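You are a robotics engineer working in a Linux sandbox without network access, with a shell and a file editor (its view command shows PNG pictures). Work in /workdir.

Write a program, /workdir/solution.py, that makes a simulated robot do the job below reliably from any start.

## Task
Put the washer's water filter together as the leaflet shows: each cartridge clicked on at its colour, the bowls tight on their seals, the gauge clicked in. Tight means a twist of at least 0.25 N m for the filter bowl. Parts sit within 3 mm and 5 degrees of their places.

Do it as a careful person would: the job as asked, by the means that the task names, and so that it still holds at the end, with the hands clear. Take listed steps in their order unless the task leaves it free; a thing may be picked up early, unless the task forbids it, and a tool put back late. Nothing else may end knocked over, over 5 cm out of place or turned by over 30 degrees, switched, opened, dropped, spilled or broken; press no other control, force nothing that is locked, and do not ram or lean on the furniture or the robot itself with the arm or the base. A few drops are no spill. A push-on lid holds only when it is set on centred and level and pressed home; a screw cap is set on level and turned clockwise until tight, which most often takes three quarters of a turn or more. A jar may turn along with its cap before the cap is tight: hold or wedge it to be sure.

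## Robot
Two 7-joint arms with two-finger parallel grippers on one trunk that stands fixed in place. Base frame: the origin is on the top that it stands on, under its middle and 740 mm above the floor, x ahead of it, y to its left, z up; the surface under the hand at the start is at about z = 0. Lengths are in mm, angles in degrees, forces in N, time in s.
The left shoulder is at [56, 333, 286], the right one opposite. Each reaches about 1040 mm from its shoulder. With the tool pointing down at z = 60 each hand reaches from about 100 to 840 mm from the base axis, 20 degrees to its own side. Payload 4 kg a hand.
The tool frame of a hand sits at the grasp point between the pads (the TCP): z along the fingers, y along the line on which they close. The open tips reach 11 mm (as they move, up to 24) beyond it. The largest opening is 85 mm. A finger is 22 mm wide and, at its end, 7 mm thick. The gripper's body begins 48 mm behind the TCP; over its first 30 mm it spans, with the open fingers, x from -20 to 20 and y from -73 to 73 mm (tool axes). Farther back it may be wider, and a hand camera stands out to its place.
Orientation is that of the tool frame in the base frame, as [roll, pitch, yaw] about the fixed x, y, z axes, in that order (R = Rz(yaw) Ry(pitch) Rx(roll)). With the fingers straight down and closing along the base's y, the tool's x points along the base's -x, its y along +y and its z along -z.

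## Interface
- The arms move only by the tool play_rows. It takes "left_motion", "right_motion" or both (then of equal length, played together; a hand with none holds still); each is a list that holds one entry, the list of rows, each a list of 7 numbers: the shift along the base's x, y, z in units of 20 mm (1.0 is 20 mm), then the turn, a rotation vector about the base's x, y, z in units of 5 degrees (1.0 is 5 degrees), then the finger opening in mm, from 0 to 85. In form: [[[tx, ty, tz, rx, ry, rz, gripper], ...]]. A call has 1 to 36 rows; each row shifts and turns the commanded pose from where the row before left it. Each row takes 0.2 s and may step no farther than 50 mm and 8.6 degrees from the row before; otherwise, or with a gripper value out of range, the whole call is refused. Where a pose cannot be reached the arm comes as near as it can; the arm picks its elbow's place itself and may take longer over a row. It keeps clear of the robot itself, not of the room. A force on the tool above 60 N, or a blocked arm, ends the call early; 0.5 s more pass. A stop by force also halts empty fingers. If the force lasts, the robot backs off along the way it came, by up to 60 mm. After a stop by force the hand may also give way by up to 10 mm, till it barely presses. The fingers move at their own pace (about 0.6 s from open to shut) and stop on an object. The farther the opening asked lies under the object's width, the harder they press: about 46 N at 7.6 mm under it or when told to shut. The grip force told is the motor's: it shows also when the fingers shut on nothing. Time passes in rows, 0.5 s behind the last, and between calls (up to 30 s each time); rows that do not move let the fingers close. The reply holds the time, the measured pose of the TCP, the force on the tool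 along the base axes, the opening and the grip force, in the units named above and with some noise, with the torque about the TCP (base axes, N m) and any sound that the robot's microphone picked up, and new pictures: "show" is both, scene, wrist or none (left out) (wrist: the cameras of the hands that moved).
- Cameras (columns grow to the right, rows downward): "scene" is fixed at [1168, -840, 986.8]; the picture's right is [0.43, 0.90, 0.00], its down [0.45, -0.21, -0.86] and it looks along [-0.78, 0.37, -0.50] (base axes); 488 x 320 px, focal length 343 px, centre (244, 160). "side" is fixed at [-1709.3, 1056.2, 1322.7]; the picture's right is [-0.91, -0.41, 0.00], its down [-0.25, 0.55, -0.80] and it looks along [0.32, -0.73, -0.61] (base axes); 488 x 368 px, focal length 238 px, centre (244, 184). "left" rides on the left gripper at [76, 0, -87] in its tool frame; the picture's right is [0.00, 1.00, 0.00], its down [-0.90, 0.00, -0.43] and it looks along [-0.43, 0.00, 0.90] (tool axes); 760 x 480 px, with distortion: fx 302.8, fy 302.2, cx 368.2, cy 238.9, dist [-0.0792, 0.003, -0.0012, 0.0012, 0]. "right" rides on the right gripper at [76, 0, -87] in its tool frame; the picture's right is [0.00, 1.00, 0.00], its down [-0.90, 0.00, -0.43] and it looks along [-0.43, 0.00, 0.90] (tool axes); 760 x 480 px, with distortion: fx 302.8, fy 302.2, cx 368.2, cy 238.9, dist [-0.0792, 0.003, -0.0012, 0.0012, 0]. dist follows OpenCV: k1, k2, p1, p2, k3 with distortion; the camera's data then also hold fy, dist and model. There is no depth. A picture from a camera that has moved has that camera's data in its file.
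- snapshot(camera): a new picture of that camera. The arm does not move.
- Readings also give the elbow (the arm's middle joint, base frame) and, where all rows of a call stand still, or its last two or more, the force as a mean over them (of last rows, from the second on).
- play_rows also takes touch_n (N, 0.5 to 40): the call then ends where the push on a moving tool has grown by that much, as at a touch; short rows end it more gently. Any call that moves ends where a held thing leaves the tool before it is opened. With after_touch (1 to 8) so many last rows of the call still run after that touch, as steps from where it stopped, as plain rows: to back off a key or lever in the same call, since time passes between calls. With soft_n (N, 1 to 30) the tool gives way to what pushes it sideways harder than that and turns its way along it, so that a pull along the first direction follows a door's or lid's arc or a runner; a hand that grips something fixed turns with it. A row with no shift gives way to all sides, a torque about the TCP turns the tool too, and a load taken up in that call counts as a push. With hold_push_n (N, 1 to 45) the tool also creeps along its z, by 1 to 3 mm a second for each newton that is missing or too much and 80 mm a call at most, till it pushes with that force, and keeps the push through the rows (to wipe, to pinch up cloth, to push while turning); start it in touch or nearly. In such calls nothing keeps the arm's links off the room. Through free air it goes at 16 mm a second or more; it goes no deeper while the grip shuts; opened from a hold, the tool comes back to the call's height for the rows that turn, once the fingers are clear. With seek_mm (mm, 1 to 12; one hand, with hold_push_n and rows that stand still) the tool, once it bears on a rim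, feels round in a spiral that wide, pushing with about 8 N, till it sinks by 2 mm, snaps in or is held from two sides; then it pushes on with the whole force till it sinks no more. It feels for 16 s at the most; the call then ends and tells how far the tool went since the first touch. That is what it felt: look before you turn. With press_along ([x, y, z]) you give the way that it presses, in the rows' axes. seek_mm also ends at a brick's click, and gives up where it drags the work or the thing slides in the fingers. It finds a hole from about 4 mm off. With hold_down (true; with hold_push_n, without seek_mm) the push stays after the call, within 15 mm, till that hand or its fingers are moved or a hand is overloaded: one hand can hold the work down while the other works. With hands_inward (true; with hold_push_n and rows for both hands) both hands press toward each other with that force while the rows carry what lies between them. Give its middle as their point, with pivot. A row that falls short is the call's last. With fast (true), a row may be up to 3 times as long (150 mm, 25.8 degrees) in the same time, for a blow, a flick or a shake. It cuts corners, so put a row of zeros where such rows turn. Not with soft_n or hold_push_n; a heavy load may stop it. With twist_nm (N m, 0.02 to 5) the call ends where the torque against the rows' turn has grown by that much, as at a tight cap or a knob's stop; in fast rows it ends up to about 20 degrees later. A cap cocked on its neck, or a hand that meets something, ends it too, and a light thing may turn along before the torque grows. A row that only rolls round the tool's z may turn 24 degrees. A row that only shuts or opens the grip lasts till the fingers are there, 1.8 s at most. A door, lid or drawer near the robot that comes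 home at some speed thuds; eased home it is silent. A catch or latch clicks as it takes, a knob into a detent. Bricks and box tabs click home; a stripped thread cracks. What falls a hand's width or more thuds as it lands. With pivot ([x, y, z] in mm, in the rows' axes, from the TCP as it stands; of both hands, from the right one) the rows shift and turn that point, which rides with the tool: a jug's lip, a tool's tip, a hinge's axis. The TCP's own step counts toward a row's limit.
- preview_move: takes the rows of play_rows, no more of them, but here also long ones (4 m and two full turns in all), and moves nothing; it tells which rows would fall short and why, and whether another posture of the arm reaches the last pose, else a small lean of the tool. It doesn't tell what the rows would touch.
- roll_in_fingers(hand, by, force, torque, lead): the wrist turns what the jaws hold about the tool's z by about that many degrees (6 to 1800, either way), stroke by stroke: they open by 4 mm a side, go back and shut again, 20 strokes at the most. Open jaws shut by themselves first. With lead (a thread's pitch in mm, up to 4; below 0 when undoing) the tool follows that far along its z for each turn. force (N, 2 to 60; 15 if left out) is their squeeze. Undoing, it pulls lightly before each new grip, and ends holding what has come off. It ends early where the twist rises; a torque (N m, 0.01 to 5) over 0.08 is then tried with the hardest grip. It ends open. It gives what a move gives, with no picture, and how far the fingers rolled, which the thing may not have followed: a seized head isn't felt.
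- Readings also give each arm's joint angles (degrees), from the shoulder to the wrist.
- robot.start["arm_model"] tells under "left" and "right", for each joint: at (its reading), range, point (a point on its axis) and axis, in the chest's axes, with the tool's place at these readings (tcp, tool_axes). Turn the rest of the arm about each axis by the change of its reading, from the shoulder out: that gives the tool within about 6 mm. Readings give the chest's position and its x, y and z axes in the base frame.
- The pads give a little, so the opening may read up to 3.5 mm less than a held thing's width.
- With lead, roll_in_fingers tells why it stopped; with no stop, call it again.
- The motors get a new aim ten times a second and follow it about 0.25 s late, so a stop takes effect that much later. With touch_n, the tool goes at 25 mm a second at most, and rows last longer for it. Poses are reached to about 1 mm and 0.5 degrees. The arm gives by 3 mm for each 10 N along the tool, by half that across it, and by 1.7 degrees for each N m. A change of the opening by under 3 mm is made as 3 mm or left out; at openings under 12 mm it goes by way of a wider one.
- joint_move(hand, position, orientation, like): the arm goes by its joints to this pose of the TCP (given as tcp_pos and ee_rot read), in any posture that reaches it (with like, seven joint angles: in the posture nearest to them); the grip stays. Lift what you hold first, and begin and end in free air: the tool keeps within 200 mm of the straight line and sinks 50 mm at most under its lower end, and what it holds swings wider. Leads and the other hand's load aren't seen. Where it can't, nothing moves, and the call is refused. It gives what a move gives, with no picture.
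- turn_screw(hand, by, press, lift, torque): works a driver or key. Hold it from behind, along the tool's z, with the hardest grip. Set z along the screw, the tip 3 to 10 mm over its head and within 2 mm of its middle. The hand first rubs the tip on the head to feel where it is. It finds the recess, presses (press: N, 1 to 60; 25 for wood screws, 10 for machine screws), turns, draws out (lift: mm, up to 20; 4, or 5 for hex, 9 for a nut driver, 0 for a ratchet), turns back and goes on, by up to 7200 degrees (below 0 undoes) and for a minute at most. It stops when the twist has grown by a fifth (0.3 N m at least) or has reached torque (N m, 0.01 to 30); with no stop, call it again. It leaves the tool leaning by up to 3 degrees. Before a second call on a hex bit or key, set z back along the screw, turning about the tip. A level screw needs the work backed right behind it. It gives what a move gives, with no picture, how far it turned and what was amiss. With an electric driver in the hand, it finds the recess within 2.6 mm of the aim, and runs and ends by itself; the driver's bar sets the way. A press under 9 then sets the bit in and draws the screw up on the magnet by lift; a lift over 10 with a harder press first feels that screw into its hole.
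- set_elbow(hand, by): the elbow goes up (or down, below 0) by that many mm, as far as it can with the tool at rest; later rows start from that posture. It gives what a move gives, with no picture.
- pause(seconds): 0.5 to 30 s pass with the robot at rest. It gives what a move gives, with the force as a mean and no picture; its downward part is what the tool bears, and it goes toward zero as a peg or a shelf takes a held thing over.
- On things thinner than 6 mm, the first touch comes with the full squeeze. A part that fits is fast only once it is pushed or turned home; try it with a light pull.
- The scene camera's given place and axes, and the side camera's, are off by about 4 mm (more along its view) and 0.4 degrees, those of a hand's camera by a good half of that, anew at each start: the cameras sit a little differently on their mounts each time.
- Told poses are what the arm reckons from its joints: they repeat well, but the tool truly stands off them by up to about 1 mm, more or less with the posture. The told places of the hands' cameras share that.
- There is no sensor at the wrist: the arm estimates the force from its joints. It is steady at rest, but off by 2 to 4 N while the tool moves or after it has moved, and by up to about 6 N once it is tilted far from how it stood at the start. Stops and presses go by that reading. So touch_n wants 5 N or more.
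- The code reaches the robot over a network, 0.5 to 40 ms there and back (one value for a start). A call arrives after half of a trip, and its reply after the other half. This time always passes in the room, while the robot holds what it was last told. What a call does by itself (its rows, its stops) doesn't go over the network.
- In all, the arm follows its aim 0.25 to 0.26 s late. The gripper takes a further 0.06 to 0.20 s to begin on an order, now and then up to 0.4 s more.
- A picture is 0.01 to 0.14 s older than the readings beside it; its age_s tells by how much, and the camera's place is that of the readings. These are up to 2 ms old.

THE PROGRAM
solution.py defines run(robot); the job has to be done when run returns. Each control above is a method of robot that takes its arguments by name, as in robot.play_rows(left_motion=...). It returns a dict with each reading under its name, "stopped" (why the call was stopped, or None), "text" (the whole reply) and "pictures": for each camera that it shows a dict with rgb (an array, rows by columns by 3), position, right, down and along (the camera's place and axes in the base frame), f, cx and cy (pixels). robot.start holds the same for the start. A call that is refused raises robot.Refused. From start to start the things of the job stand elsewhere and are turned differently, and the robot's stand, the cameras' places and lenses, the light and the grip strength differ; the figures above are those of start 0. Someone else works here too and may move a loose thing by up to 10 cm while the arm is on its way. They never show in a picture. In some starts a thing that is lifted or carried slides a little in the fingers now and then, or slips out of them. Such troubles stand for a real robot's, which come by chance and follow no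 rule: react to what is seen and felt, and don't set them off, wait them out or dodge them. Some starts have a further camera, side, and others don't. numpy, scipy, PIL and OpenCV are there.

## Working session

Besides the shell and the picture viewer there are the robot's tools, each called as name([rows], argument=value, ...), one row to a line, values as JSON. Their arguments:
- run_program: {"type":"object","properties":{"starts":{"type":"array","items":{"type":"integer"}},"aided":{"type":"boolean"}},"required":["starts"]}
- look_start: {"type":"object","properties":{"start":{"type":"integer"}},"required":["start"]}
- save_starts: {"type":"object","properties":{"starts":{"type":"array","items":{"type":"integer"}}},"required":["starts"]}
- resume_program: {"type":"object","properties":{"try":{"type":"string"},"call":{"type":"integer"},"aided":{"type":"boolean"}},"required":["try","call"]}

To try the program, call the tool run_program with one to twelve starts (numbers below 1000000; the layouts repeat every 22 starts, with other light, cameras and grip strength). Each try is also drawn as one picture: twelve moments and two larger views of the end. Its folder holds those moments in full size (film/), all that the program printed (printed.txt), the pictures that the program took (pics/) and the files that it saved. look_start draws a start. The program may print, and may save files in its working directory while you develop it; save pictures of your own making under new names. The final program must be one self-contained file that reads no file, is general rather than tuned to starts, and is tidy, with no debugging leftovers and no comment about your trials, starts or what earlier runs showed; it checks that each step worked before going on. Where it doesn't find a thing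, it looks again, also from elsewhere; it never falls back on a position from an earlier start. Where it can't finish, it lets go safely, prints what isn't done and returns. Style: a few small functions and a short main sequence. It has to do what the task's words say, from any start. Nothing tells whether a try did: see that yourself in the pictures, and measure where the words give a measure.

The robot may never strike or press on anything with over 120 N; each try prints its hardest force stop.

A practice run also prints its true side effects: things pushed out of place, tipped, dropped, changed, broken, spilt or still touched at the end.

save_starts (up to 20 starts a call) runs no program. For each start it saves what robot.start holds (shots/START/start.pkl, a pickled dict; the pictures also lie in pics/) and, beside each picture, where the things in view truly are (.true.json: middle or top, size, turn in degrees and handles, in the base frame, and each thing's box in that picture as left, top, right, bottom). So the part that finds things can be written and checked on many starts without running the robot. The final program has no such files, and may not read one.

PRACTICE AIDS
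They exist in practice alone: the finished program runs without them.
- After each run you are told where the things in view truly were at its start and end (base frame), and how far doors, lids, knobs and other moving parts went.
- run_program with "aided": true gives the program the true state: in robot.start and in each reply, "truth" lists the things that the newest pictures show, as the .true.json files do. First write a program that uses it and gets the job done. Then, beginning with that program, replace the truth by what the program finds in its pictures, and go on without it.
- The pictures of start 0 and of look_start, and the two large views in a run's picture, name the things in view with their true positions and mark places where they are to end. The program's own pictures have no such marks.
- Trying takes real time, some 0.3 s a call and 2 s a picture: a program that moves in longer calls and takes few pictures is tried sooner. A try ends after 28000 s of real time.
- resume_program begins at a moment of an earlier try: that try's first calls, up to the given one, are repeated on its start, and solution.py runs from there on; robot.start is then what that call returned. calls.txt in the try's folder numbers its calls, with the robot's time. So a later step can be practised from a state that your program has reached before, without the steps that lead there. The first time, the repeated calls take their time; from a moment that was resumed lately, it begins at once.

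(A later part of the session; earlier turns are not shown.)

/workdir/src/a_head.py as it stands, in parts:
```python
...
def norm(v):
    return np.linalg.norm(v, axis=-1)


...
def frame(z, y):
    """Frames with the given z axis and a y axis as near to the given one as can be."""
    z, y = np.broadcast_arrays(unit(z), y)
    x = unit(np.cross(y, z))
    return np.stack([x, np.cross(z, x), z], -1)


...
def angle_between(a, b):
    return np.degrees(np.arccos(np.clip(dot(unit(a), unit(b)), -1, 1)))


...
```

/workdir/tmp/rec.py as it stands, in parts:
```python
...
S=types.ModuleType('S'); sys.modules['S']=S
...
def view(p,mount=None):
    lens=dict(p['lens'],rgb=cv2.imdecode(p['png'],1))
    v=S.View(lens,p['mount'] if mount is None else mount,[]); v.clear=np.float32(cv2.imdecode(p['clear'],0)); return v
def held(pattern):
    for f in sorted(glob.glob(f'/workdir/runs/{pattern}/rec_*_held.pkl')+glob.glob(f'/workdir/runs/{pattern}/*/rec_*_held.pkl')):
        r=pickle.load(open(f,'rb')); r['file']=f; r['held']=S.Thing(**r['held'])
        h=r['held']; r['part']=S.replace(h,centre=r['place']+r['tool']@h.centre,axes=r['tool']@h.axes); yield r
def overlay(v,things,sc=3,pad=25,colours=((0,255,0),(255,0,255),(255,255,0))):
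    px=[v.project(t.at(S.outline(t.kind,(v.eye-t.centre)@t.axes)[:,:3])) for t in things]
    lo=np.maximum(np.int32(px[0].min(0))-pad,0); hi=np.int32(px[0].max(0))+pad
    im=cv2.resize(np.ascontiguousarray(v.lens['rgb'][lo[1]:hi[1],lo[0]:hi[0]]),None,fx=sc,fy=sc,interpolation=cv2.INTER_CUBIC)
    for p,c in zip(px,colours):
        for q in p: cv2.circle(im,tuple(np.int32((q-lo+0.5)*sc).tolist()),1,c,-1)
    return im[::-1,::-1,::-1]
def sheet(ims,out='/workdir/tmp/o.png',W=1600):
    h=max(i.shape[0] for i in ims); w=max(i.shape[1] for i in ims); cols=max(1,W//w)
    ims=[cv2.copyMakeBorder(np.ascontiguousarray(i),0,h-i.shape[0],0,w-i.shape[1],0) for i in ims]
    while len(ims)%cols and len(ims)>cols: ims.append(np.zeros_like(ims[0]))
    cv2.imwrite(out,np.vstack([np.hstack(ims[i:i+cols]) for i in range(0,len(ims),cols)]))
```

View /workdir/tmp/o.png

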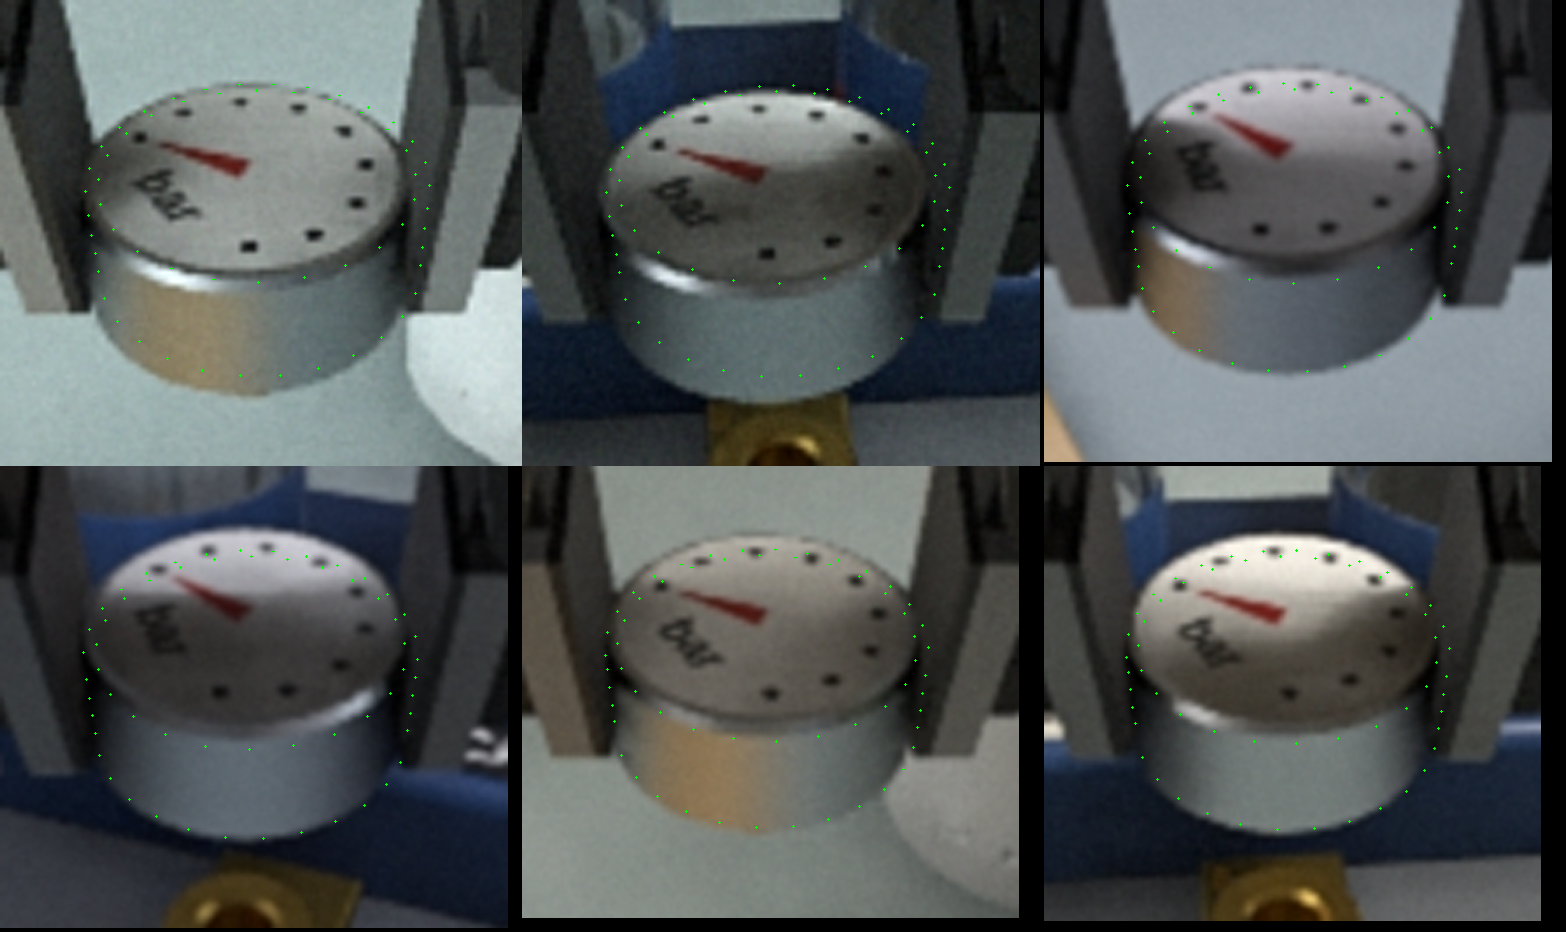

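```bash
cd /workdir && cat >> tmp/rec.py <<'E'
def priors(pattern='018*'):
    """records with the pose from the pick, centred between the pads"""
    out=[]; last=None
    for r in held(pattern):
        key=(r['file'].split('/')[3],r['held'].kind)
        if last is None or key!=last[0] or r['n']-last[1]>16: base=r['held']
        last=key,r['n']
        h=base
        if h.kind!='ring':
            h=S.replace(h,centre=h.centre*[1,0,1],axes=S.frame(h.axis*[1,0,1],S.Y))
        r['prior']=S.replace(h,centre=r['place']+r['tool']@h.centre,axes=r['tool']@h.axes); r['v']=view(r['view'])
        ts=[t for t in r['truth'] if h.kind in t['name']]
        t=min(ts,key=lambda t:S.norm(r['prior'].centre-t['centre'])); r['true']=np.array(t['centre']); r['ttilt']=t['tilt']
        out.append(r)
    return out
E
python3 - <<'E'
import sys; sys.path.insert(0,'/workdir/tmp')
from rec import *
R=priors()
for r in R:
    if r['held'].kind!='ring': print(r['file'].split('/')[3],r['n'],r['held'].kind,(r['prior'].centre-r['true'])@r['tool'],'%.1f'%S.angle_between(r['prior'].axis,S.UP),r['ttilt'],end=' | ')
B=[r for r in R if r['held'].kind=='bowl'][::3]
sheet([overlay(r['v'],[r['prior']],1.7,15) for r in B])
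E
```

```text
018_start25 123 sediment [-0.6 -1.   1.1] 0.9 0 | 018_start25 126 sediment [-0.1 -0.6  0.5] 0.1 1 | 018_start25 130 sediment [-0.4 -0.7  1.1] 0.2 1 | 018_start25 158 resin [-2.4  0.5  0.3] 82.8 83 | 018_start25 160 resin [-2.6 -0.5 -0.7] 0.9 1 | 018_start25 163 resin [-1.8 -0.8 -0.2] 1.1 1 | 018_start25 196 carbon [-2.3  0.3  0.5] 90.1 90 | 018_start25 206 carbon [-2.  -0.2  0.8] 0.2 0 | 018_start25 209 carbon [-1.4  0.5  0.3] 0.2 0 | 018_start25 236 bowl [-0.4 -1.1  2. ] 2.2 0 | 018_start25 239 bowl [-1.4 -0.   2. ] 0.1 2 | 018_start25 244 bowl [-0.8 -0.7  1.5] 0.2 2 | 018_start25 320 bowl [-0.4 -0.6  0.9] 1.6 0 | 018_start25 324 bowl [-0.8  0.1  1.4] 0.2 1 | 018_start25 329 bowl [-0.6  0.2  1.1] 0.3 1 | 018_start25 445 bowl [-3.2 -0.4  0.4] 90.6 90 | 018_start25 449 bowl [-4.6  0.5  1. ] 3.9 5 | 018_start25 454 bowl [-4.5 -0.   1.1] 4.0 5 | 018_start25 556 gauge [1.8 0.6 0.1] 0.3 0 | 018_start25 561 gauge [ 0.8 -0.7  0.4] 4.2 4 | 018_start25 565 gauge [0.5 0.  0.7] 4.7 5 | 018_start25 639 gauge [-9.  -0.   4.4] 0.7 67 | 018_start25 642 gauge [-11.6   0.1   1.2] 10.5 97 | 018_start3 117 sediment [-1.5  0.4  1. ] 1.2 0 | 018_start3 120 sediment [-0.7 -0.3  0.7] 0.5 1 | 018_start3 123 sediment [-1.   0.   1.1] 0.0 1 | 018_start3 150 resin [-1.6 -0.6  0.1] 82.7 82 | 018_start3 152 resin [-2.1  0.3 -0.1] 0.6 1 | 018_start3 155 resin [-1.1  0.5 -0.7] 0.0 0 | 018_start3 189 carbon [-0.6  0.6  1.4] 90.0 90 | 018_start3 195 carbon [-1.5 -0.2  1.3] 0.3 0 | 018_start3 200 carbon [-1.2  0.   1.2] 0.4 0 | 018_start3 245 bowl [ 0.7  0.5 -0.4] 2.3 0 | 018_start3 248 bowl [ 1.3  0.6 -1.4] 4.1 6 | 018_start3 253 bowl [ 1.5  0.7 -0.6] 4.2 6 | 018_start3 345 bowl [ 1.7  0.  -0.3] 2.0 1 | 018_start3 347 bowl [ 1.4  0.1 -0.5] 0.3 3 | 018_start3 352 bowl [ 1.4 -0.2 -0. ] 0.8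 3 | 018_start3 448 bowl [-3.6  0.1 -1.4] 91.9 90 | 018_start3 454 bowl [-3.7 -0.1 -0.6] 3.6 5 | 018_start3 458 bowl [-4.  -0.1 -1. ] 3.6 5 | 018_start3 550 gauge [-0.8  0.3  0.1] 0.2 0 | 018_start3 553 gauge [-1.   0.4  0.6] 0.0 0 | 018_start3 558 gauge [-1.1  0.5 -0.5] 0.5 0 | 018_start3 637 gauge [-8.4  0.1  5.3] 0.9 67 | 018_start3 639 gauge [-8.3 -0.3  4.3] 0.5 67 | 018_start9 125 resin [-0.6  0.3  0.1] 90.0 90 | 018_start9 127 resin [-0.  -0.4 -0.4] 0.2 0 | 018_start9 130 resin [ 0.4 -0.4  0.1] 0.6 0 | 018_start9 159 carbon [0.2 0.8 0.7] 89.9 90 | 018_start9 165 carbon [-0.3 -0.9 -0.6] 0.2 0 | 018_start9 169 carbon [-0.1 -0.4 -0.6] 0.6 0 | 018_start9 199 sediment [-0.  -0.6 -0.6] 97.5 97 | 018_start9 204 sediment [ 1.  -1.3  0.3] 0.5 0 | 018_start9 207 sediment [ 0.9 -0.9  0.6] 3.3 4 | 018_start9 246 bowl [-2.9  0.2 -1.6] 80.0 83 | 018_start9 250 bowl [-2.6 -0.2 -1.6] 0.3 3 | 018_start9 255 bowl [-3.1  0.  -1.8] 2.5 5 | 018_start9 347 bowl [ 1.3  0.  -0.2] 89.8 89 | 018_start9 350 bowl [ 0.5 -0.4 -0.6] 0.2 0 | 018_start9 353 bowl [ 0.8 -0.5 -0.5] 0.2 0 | 018_start9 472 bowl [-2.3 -0.2  0.7] 93.8 90 | 018_start9 474 bowl [-2.1 -0.7  1. ] 0.1 4 | 018_start9 477 bowl [-1.8 -1.1  1.3] 0.1 4 | 018_start9 583 gauge [ 0.1 -0.1  0.7] 0.1 0 | 018_start9 588 gauge [ 1.4 -0.1  1.4] 3.5 4 | 018_start9 593 gauge [1.1 0.2 0.8] 3.5 4 | 018_start9 680 gauge [-9.7  0.2  3.3] 0.3 81 | 
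```

View /workdir/tmp/o.png

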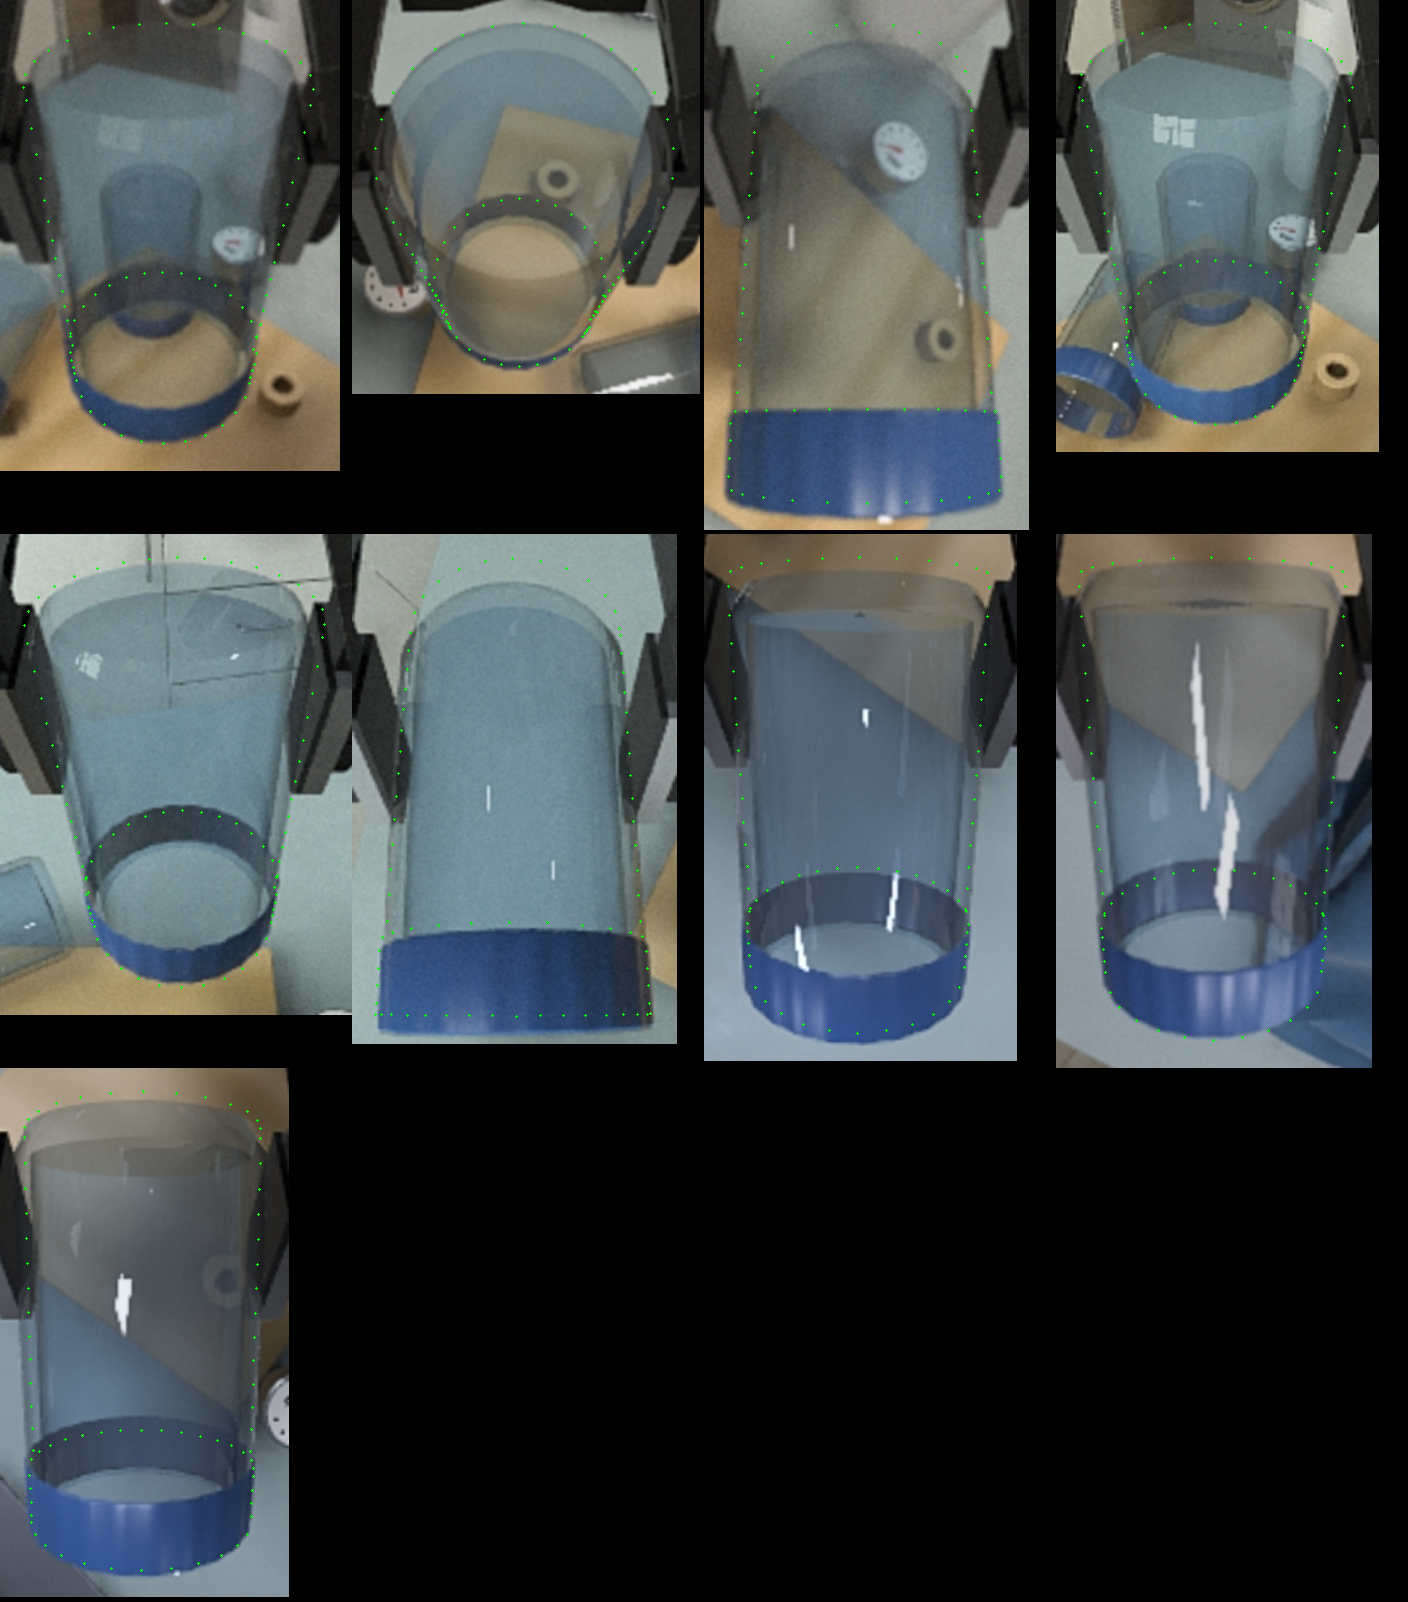

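```bash
cd /workdir && wc -l src/*.py && cat src/a_head.py src/b_shapes.py src/c_views.py
```

```text
  122 src/a_head.py
  152 src/b_shapes.py
  124 src/c_views.py
  191 src/d_search.py
  145 src/e_arm.py
  147 src/f_motion.py
  122 src/g_plan.py
  154 src/h_scene.py
  106 src/i_steps.py
  244 src/j_main.py
 1507 total
"""Assemble the water filter: seals, cartridges, bowls and gauge, in the leaflet's order.

Lengths are in mm and angles in degrees, all in the robot's base frame unless said otherwise.
"""
from contextlib import suppress
from copy import copy
from dataclasses import dataclass, replace
from itertools import chain, product

import cv2
import numpy as np
from scipy import ndimage
from scipy.spatial.transform import Rotation

X, Y, UP = np.eye(3)


class Setback(Exception):
    """A step did not work; the scene has to be looked at again."""


# ---------------------------------------------------------------- geometry

def norm(v):
    return np.linalg.norm(v, axis=-1)


def unit(v):
    v = np.asarray(v, float)
    return v / np.maximum(norm(v), 1e-9)[..., None]


def dot(a, b):
    return np.einsum("...i,...i", a, b)


def apply(turns, v):
    return np.einsum("...ij,...j->...i", turns, v)


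def flipped(turns):
    return np.swapaxes(turns, -1, -2)


def turn(axis, degrees):
    """Rotation matrices about one axis, for any array of angles."""
    cross = np.cross(np.eye(3), axis)
    angle = np.radians(degrees)[..., None, None]
    return np.eye(3) + np.sin(angle) * cross + (1 - np.cos(angle)) * (cross @ cross)


def rotvec(turns):
    return Rotation.from_matrix(turns.reshape(-1, 3, 3)).as_rotvec(degrees=True).reshape(turns.shape[:-1])


def from_rotvec(v):
    return Rotation.from_rotvec(v, degrees=True).as_matrix()


def frame(z, y):
    """Frames with the given z axis and a y axis as near to the given one as can be."""
    z, y = np.broadcast_arrays(unit(z), y)
    x = unit(np.cross(y, z))
    return np.stack([x, np.cross(z, x), z], -1)


def frame_about(z):
    return frame(z, Y if abs(z[1]) < 0.8 else X)


def heading(degrees):
    return turn(UP, degrees) @ X


def angle_between(a, b):
    return np.degrees(np.arccos(np.clip(dot(unit(a), unit(b)), -1, 1)))


@dataclass
class Box:
    centre: np.ndarray
    axes: np.ndarray
    half: tuple

    def distance(self, points):
        out = np.abs((points - self.centre) @ self.axes) - self.half
        return norm(np.maximum(out, 0)) + np.minimum(out.max(-1), 0)


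@dataclass
class Cylinder:
    centre: np.ndarray
    axis: np.ndarray
    radius: float
    half: float

    def distance(self, points):
        offset = points - self.centre
        along = offset @ self.axis
        side = np.sqrt(np.maximum(dot(offset, offset) - along ** 2, 0)) - self.radius
        end = np.abs(along) - self.half
        return np.hypot(np.maximum(side, 0), np.maximum(end, 0)) + np.minimum(np.maximum(side, end), 0)


@dataclass
class Rod:
    start: np.ndarray
    end: np.ndarray
    radius: float

    def distance(self, points):
        span, offset = self.end - self.start, points - self.start
        share = np.clip(offset @ span / (span @ span), 0, 1)
        return norm(offset - share[..., None] * span) - self.radius


def clearance(points, radii, solids):
    """Least gap between a set of balls (last but one axis) and the solids or the table."""
    gap = points[..., 2]
    for solid in solids:
        gap = np.minimum(gap, solid.distance(points))
    return (gap - radii).min(-1)


# ---------------------------------------------------------------- the things, each in its own frame
# A part's z axis points up when it is fitted. The head's origin lies on the table under its middle neck.

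CARTRIDGES = ("sediment", "carbon", "resin")
SIZES = {"ring": (27.5, 2), "bowl": (27, 45), "gauge": (19, 16.5), **dict.fromkeys(CARTRIDGES, (16, 39))}
NECKS = np.array([[-85.0, 0, 0], [0, 0, 0], [85, 0, 0]])
PORT = np.array([-42.5, -75, 0])
LABEL = np.array([0, -40, 36.0])
BLOCK_TOP, NECK_TOP, SPIGOT_TOP, PORT_TOP = 36, 52, 60, 24
PAGE = turn(Y, -60)

# Weights on log RGB that make a material brighter than what is around it; ANY takes every contrast.
RED, YELLOW, BLUE, LIGHT, ANY = np.array([[1, -1.6, 0.6], [0.3, 0.7, -1], [-1, 0, 1], [0.6, 0.3, 0.1], [0, 0, 0]])


@dataclass(eq=False)
class Thing:
    kind: str
    centre: np.ndarray
    axes: np.ndarray
    match: float = 0
    directed: bool = False

    @property
    def axis(self):
        return self.axes[:, 2]

    @property
    def foot(self):
        """The middle of the end that goes onto the head."""
        return self.centre - SIZES[self.kind][1] * self.axis

    @property
    def lowest(self):
        radius, half = SIZES[self.kind]
        rims = [(4.8, -half), (radius, 2.5), (radius, 14.7)] if self.kind == "gauge" else [(radius, -half), (radius, half)]
        return self.centre[2] + min(along * self.axis[2] - out * norm(self.axis[:2]) for out, along in rims)

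    def at(self, points):
        return self.centre + points @ self.axes.T

    def moved(self, shift, swing):
        return replace(self, centre=self.centre + shift, axes=from_rotvec(swing) @ self.axes)

    def reversed(self):
        return replace(self, axes=self.axes * [1, -1, -1])

    def box(self, centre, half):
        return Box(self.at(np.array(centre, float)), self.axes, half)

    def solid(self, give=0):
        return Cylinder(self.centre, self.axis, *np.subtract(SIZES[self.kind], give))

    def balls(self):
        radius, half = SIZES[self.kind]
        if self.kind == "ring":
            return np.c_[self.at(25 * spokes(12)), np.full(12, 6)]
        return np.c_[self.at(np.linspace(-1, 1, 4)[:, None] * (half - radius / 2) * UP), np.full(4, radius + 3)]


def spokes(count):
    return heading(np.arange(count) * 360 / count)


def lattice(xs, ys, zs):
    return np.array(list(product(xs, ys, zs)), float)


def edge(points, outward, along, tone, keep=slice(None)):
    """Rows of point, outward direction, tangent and tone that describe a visible edge."""
    return np.hstack(np.broadcast_arrays(points, outward, along, tone))[keep]


def circle(centre, radius, tone, count=24, keep=slice(None)):
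    out = spokes(count)
    return edge(centre + radius * out, out, np.cross(UP, out), tone, keep)


def rectangle(centre, half_x, half_y, tone, spacing=12):
    sides = []
    for out, along, reach, span in ((X, Y, half_x, half_y), (Y, X, half_y, half_x)):
        steps = np.linspace(-0.85, 0.85, max(int(2 * span / spacing), 2))[:, None] * span * along
        sides += [edge(centre + sign * reach * out + steps, sign * out, along, tone) for sign in (1, -1)]
    return np.vstack(sides)


def silhouette(eye, radius, low, high, tone, ends=(-1, 1)):
    """The outline of a cylinder about the z axis as it is seen from the eye."""
    edges, out, away = [np.empty((0, 12))], spokes(28), np.hypot(*eye[:2])
    if away > radius:
        heights = np.linspace(low + 2, high - 2, int((high - low) / 6) + 2)[:, None] * UP
        for side in heading(np.degrees(np.arctan2(eye[1], eye[0]) + np.arccos(radius / away) * np.array([1, -1]))):
            edges.append(edge(radius * side + heights, side, UP, tone))
    for end in ends:
        height = high if end > 0 else low
        rim = (out @ eye > radius) != (end * (eye[2] - height) > 0)
        edges.append(edge(radius * out + height * UP, out + end * UP, np.cross(UP, out), tone, rim))
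    return np.vstack(edges)


def head_outline(eye):
    edges = [circle(PORT + PORT_TOP * UP, 5.8, -LIGHT, 12), rectangle(np.array([0, -29.5, 3]), 135, 70, ANY, 20)]
    edges[1] = edges[1][edges[1][:, 1] < -75]
    block = rectangle(np.array([0, -8.0, BLOCK_TOP]), 120, 41, BLUE, 16)
    edges.append(block[(dot(eye - block[:, :3], block[:, 3:6]) < 0) & (block[:, 1] < -20)])
    for neck in NECKS:
        far = spokes(20) @ unit((eye - neck) * [1, 1, 0]) < -0.1
        edges += [rectangle(neck + LABEL, 26, 6, -BLUE, 8), circle(neck + 51 * UP, 22.7, LIGHT, 20, far),
                  circle(neck + 51 * UP, 19, -LIGHT, 20)]
    return np.vstack(edges)


def outline(kind, eye):
    """The edges by which a thing is measured, as seen from the eye."""
    if kind == "head":
        return head_outline(eye)
    if kind == "leaflet":
        page = rectangle(np.array([152.0, 0, 0]), 146, 209, ANY, 12)
        return (page[page[:, 0] < 150].reshape(-1, 4, 3) @ PAGE.T * [[1], [1], [1], [0]]).reshape(-1, 12)
    if kind == "ring":
        out = spokes(32)
        across = unit(np.cross(np.cross(UP, out), eye - 25.5 * out))
        return np.vstack([edge(25.5 * out + 2 * side, side, np.cross(UP, out), RED) for side in (across, -across)])
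    if kind == "bowl":
        return np.vstack([silhouette(eye, 27, -45, -31, BLUE), silhouette(eye, 26, -29, 45, -LIGHT, (1,))])
    if kind == "gauge":
        dial = circle(14.7 * UP, 17.6, LIGHT, keep=slice(24 * (eye[2] > 0.2 * norm(eye))))
        stem = silhouette(eye, 4.8, -16.5, -3, YELLOW, (-1,))
        return np.vstack([silhouette(eye, 19, 2.5, 14.7, ANY), dial, stem[:len(stem) * (eye[2] < 0.4 * norm(eye))]])
    return silhouette(eye, 16, -39, 39, {"sediment": ANY, "carbon": -LIGHT, "resin": YELLOW}[kind])


def head_solids(head):
    necks = [Cylinder(head.at(neck), UP, radius, top) for neck in NECKS for radius, top in ((22.7, NECK_TOP), (6, SPIGOT_TOP))]
    return necks + [head.box((0, -8, 0), (120, 41, BLOCK_TOP)), head.box((0, -29.5, 0), (135, 70, 4)),
                    head.box((0, 0, 0), (138, 11, 30)), head.box(PORT, (11, 11, PORT_TOP))]


def leaflet_solids(leaflet):
    page = Box(leaflet.at(PAGE @ [150, 0, -20]), leaflet.axes @ PAGE, (155, 216, 20))
    return [page, leaflet.box((142, 0, 70), (57, 216, 70))]


def span(low, high):
    return Box(np.add(low, high) / 2, np.eye(3), np.subtract(high, low) / 2)


def ironing_solids(table_side):
    """The ironing board and its iron, which stand just beyond the table's left side."""
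    return [span((-800, table_side + 8, -100), (370, 1100, 140)), span((40, table_side + 55, 0), (245, 1100, 295))]


# ---------------------------------------------------------------- measuring in pictures

class View:
    """A picture of a hand camera. mount is that camera's error (shift and turn), shared by its pictures."""

    def __init__(self, picture, mount, hand):
        self.lens, self.mount = picture, mount
        u, _, v = np.linalg.svd([picture["right"], picture["down"], picture["along"]])
        self.told_axes = (u @ v).T
        self.tones = np.log(cv2.GaussianBlur(np.float32(picture["rgb"]), (0, 0), 0.7) + 4)
        self.clear = np.zeros(self.tones.shape[:2], np.float32)
        self.clear[3:-3, 3:-3] = 1
        self.clear = self.without(hand).clear

    def without(self, balls):
        """The same view with all that these balls hide left out."""
        view, shell = copy(self), unit(lattice(*[(-2, -1, 1, 2)] * 3))
        view.clear = self.clear.copy()
        for ball in balls:
            points = ball[:3] + ball[3] * shell
            if (unit(points - self.eye) @ self.axes[:, 2] > 0.25).all():
                cv2.fillConvexPoly(view.clear, cv2.convexHull(np.int32(self.project(points))), 0)
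        return view

    @property
    def eye(self):
        return self.lens["position"] + self.told_axes @ self.mount[:3]

    @property
    def axes(self):
        return self.told_axes @ from_rotvec(self.mount[3:])

    def project(self, points):
        lens, local = self.lens, (points - self.eye.astype(points.dtype)) @ self.axes.astype(points.dtype)
        x, y = (np.clip(local[..., i] / np.maximum(local[..., 2], 1), -1.9, 1.9) for i in (0, 1))
        k1, k2, p1, p2, k3 = map(float, lens.get("dist", np.zeros(5)))
        r = x * x + y * y
        gain = 1 + r * (k1 + r * (k2 + r * k3))
        u = lens["f"] * (x * gain + 2 * p1 * x * y + p2 * (r + 2 * x * x)) + lens["cx"]
        v = lens.get("fy", lens["f"]) * (y * gain + p1 * (r + 2 * y * y) + 2 * p2 * x * y) + lens["cy"]
        return np.stack([np.where(local[..., 2] > 1, u, -99), v], -1)

    def look_up(self, image, points):
        return sample(image, self.project(points))


def sample(image, pixels, method=cv2.INTER_LINEAR):
    grid = np.float32(pixels).reshape(len(pixels), -1, 2)
    return cv2.remap(image, grid, None, method).reshape(pixels.shape[:-1] + image.shape[2:])


def trace(thing, view, reach):
    """Follow a thing's outline in a picture, up to reach mm to either side.

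    Gives the points in view, how each moves across its edge (pixels per mm), how far off its edge
    was found (pixels) and how distinct that is (0 to 1).
    """
    edges = outline(thing.kind, (view.eye - thing.centre) @ thing.axes)
    points, outward, along = thing.at(edges[:, :3]), edges[:, 3:6] @ thing.axes.T, edges[:, 6:9] @ thing.axes.T
    pixels = view.project(points)
    rates = (view.project(points[:, None] + 0.1 * np.eye(3)) - pixels[:, None]) / 0.1
    normal = unit(apply(flipped(rates), along)[:, ::-1] * [1, -1])
    normal *= np.sign(dot(apply(rates, normal), outward))[:, None]
    steps = np.linspace(-1, 1, 33)
    offsets = steps * np.maximum(reach * view.lens["f"] / norm(points - view.eye), 2.5)[:, None]
    inner, outer = (sample(view.tones, pixels[:, None] + (offsets + side)[..., None] * normal[:, None], cv2.INTER_CUBIC)
                    for side in (-0.8, 0.8))
    tones = edges[:, None, 9:]
    contrast = np.where(tones.any(-1), dot(inner - outer, tones), 0.6 * norm(inner - outer))
    contrast *= sample(view.clear, pixels[:, None] + offsets[..., None] * normal[:, None])
    best = (np.sqrt(np.maximum(contrast, 0)) * np.exp(-steps ** 2 / 2)).argmax(1)
    rows, seen = np.arange(len(best)), sample(view.clear, pixels) > 0.99
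    distinct = np.clip(contrast[rows, best] / 0.06 - 0.3, 0, 1)
    return points[seen], apply(rates, normal)[seen], offsets[rows, best][seen], distinct[seen]


def leverage(points, rates, pivot):
    return np.c_[rates, np.radians(np.cross(points - pivot, rates))]


def robust_step(rates, misses, weights, scale, spread, so_far):
    """Least squares that discounts outliers and keeps so_far plus the step within its spread."""
    stiffness, step = 1 / np.square(spread), np.zeros(len(so_far))
    for _ in range(6):
        trust = rates.T * weights / (1 + ((misses - rates @ step) / scale) ** 2)
        step = np.linalg.solve(trust @ rates + np.diag(stiffness), trust @ misses - stiffness * so_far)
    return step


FREE, FLAT = (10, 10, 10, 10, 10, 10), (10, 10, 1e-3, 1e-3, 1e-3, 10)


def fit(thing, views, spread=FREE, basis=np.eye(3), reaches=(6, 5, 4, 3, 2, 2, 1.5)):
    """Move a thing till its outline lies on the edges in the pictures; its match tells how much of it does."""
    moved, basis = np.zeros(6), np.kron(np.eye(2), basis)
    for reach in reaches:
        points, rates, misses, distinct = map(np.concatenate, zip(*(trace(thing, view, reach) for view in views)))
        scale = np.maximum(0.3 * reach * norm(rates), 0.6)
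        step = robust_step(leverage(points, rates, thing.centre) @ basis, misses, distinct, scale, spread, moved)
        thing, moved = thing.moved(*(basis @ step).reshape(2, 3)), moved + step
    hits = distinct * (np.abs(misses) < np.maximum(norm(rates), 1))
    return replace(thing, match=hits.sum() / max(len(hits), 24))


def calibrate(head, views, mounts):
    """Find the head's pose together with the errors of the cameras' mounts, which are corrected in place."""
    spread = np.r_[FLAT, np.tile([2, 2, 4, 0.3, 0.3, 0.3], len(mounts))]
    for mount in mounts:
        mount[:] = 0
    for reach in (7, 6, 5, 4, 3, 2, 2, 1.5, 1.5):
        rows = []
        for view in views:
            points, rates, misses, distinct = trace(head, view, reach)
            own = -leverage(points, rates, view.eye) @ np.kron(np.eye(2), view.axes)
            rows.append(np.c_[leverage(points, rates, head.centre),
                              np.hstack([own * (mount is view.mount) for mount in mounts]), misses, distinct])
        rows = np.vstack(rows)
        step = robust_step(rows[:, :-2], *rows[:, -2:].T, 0.35 * reach, spread, np.r_[np.zeros(6), np.ravel(mounts)])
        head = head.moved(step[:3], step[3:6])
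        for mount, change in zip(mounts, step[6:].reshape(-1, 6)):
            mount += change
    return fit(head, views, FLAT, reaches=(1.5,))
```

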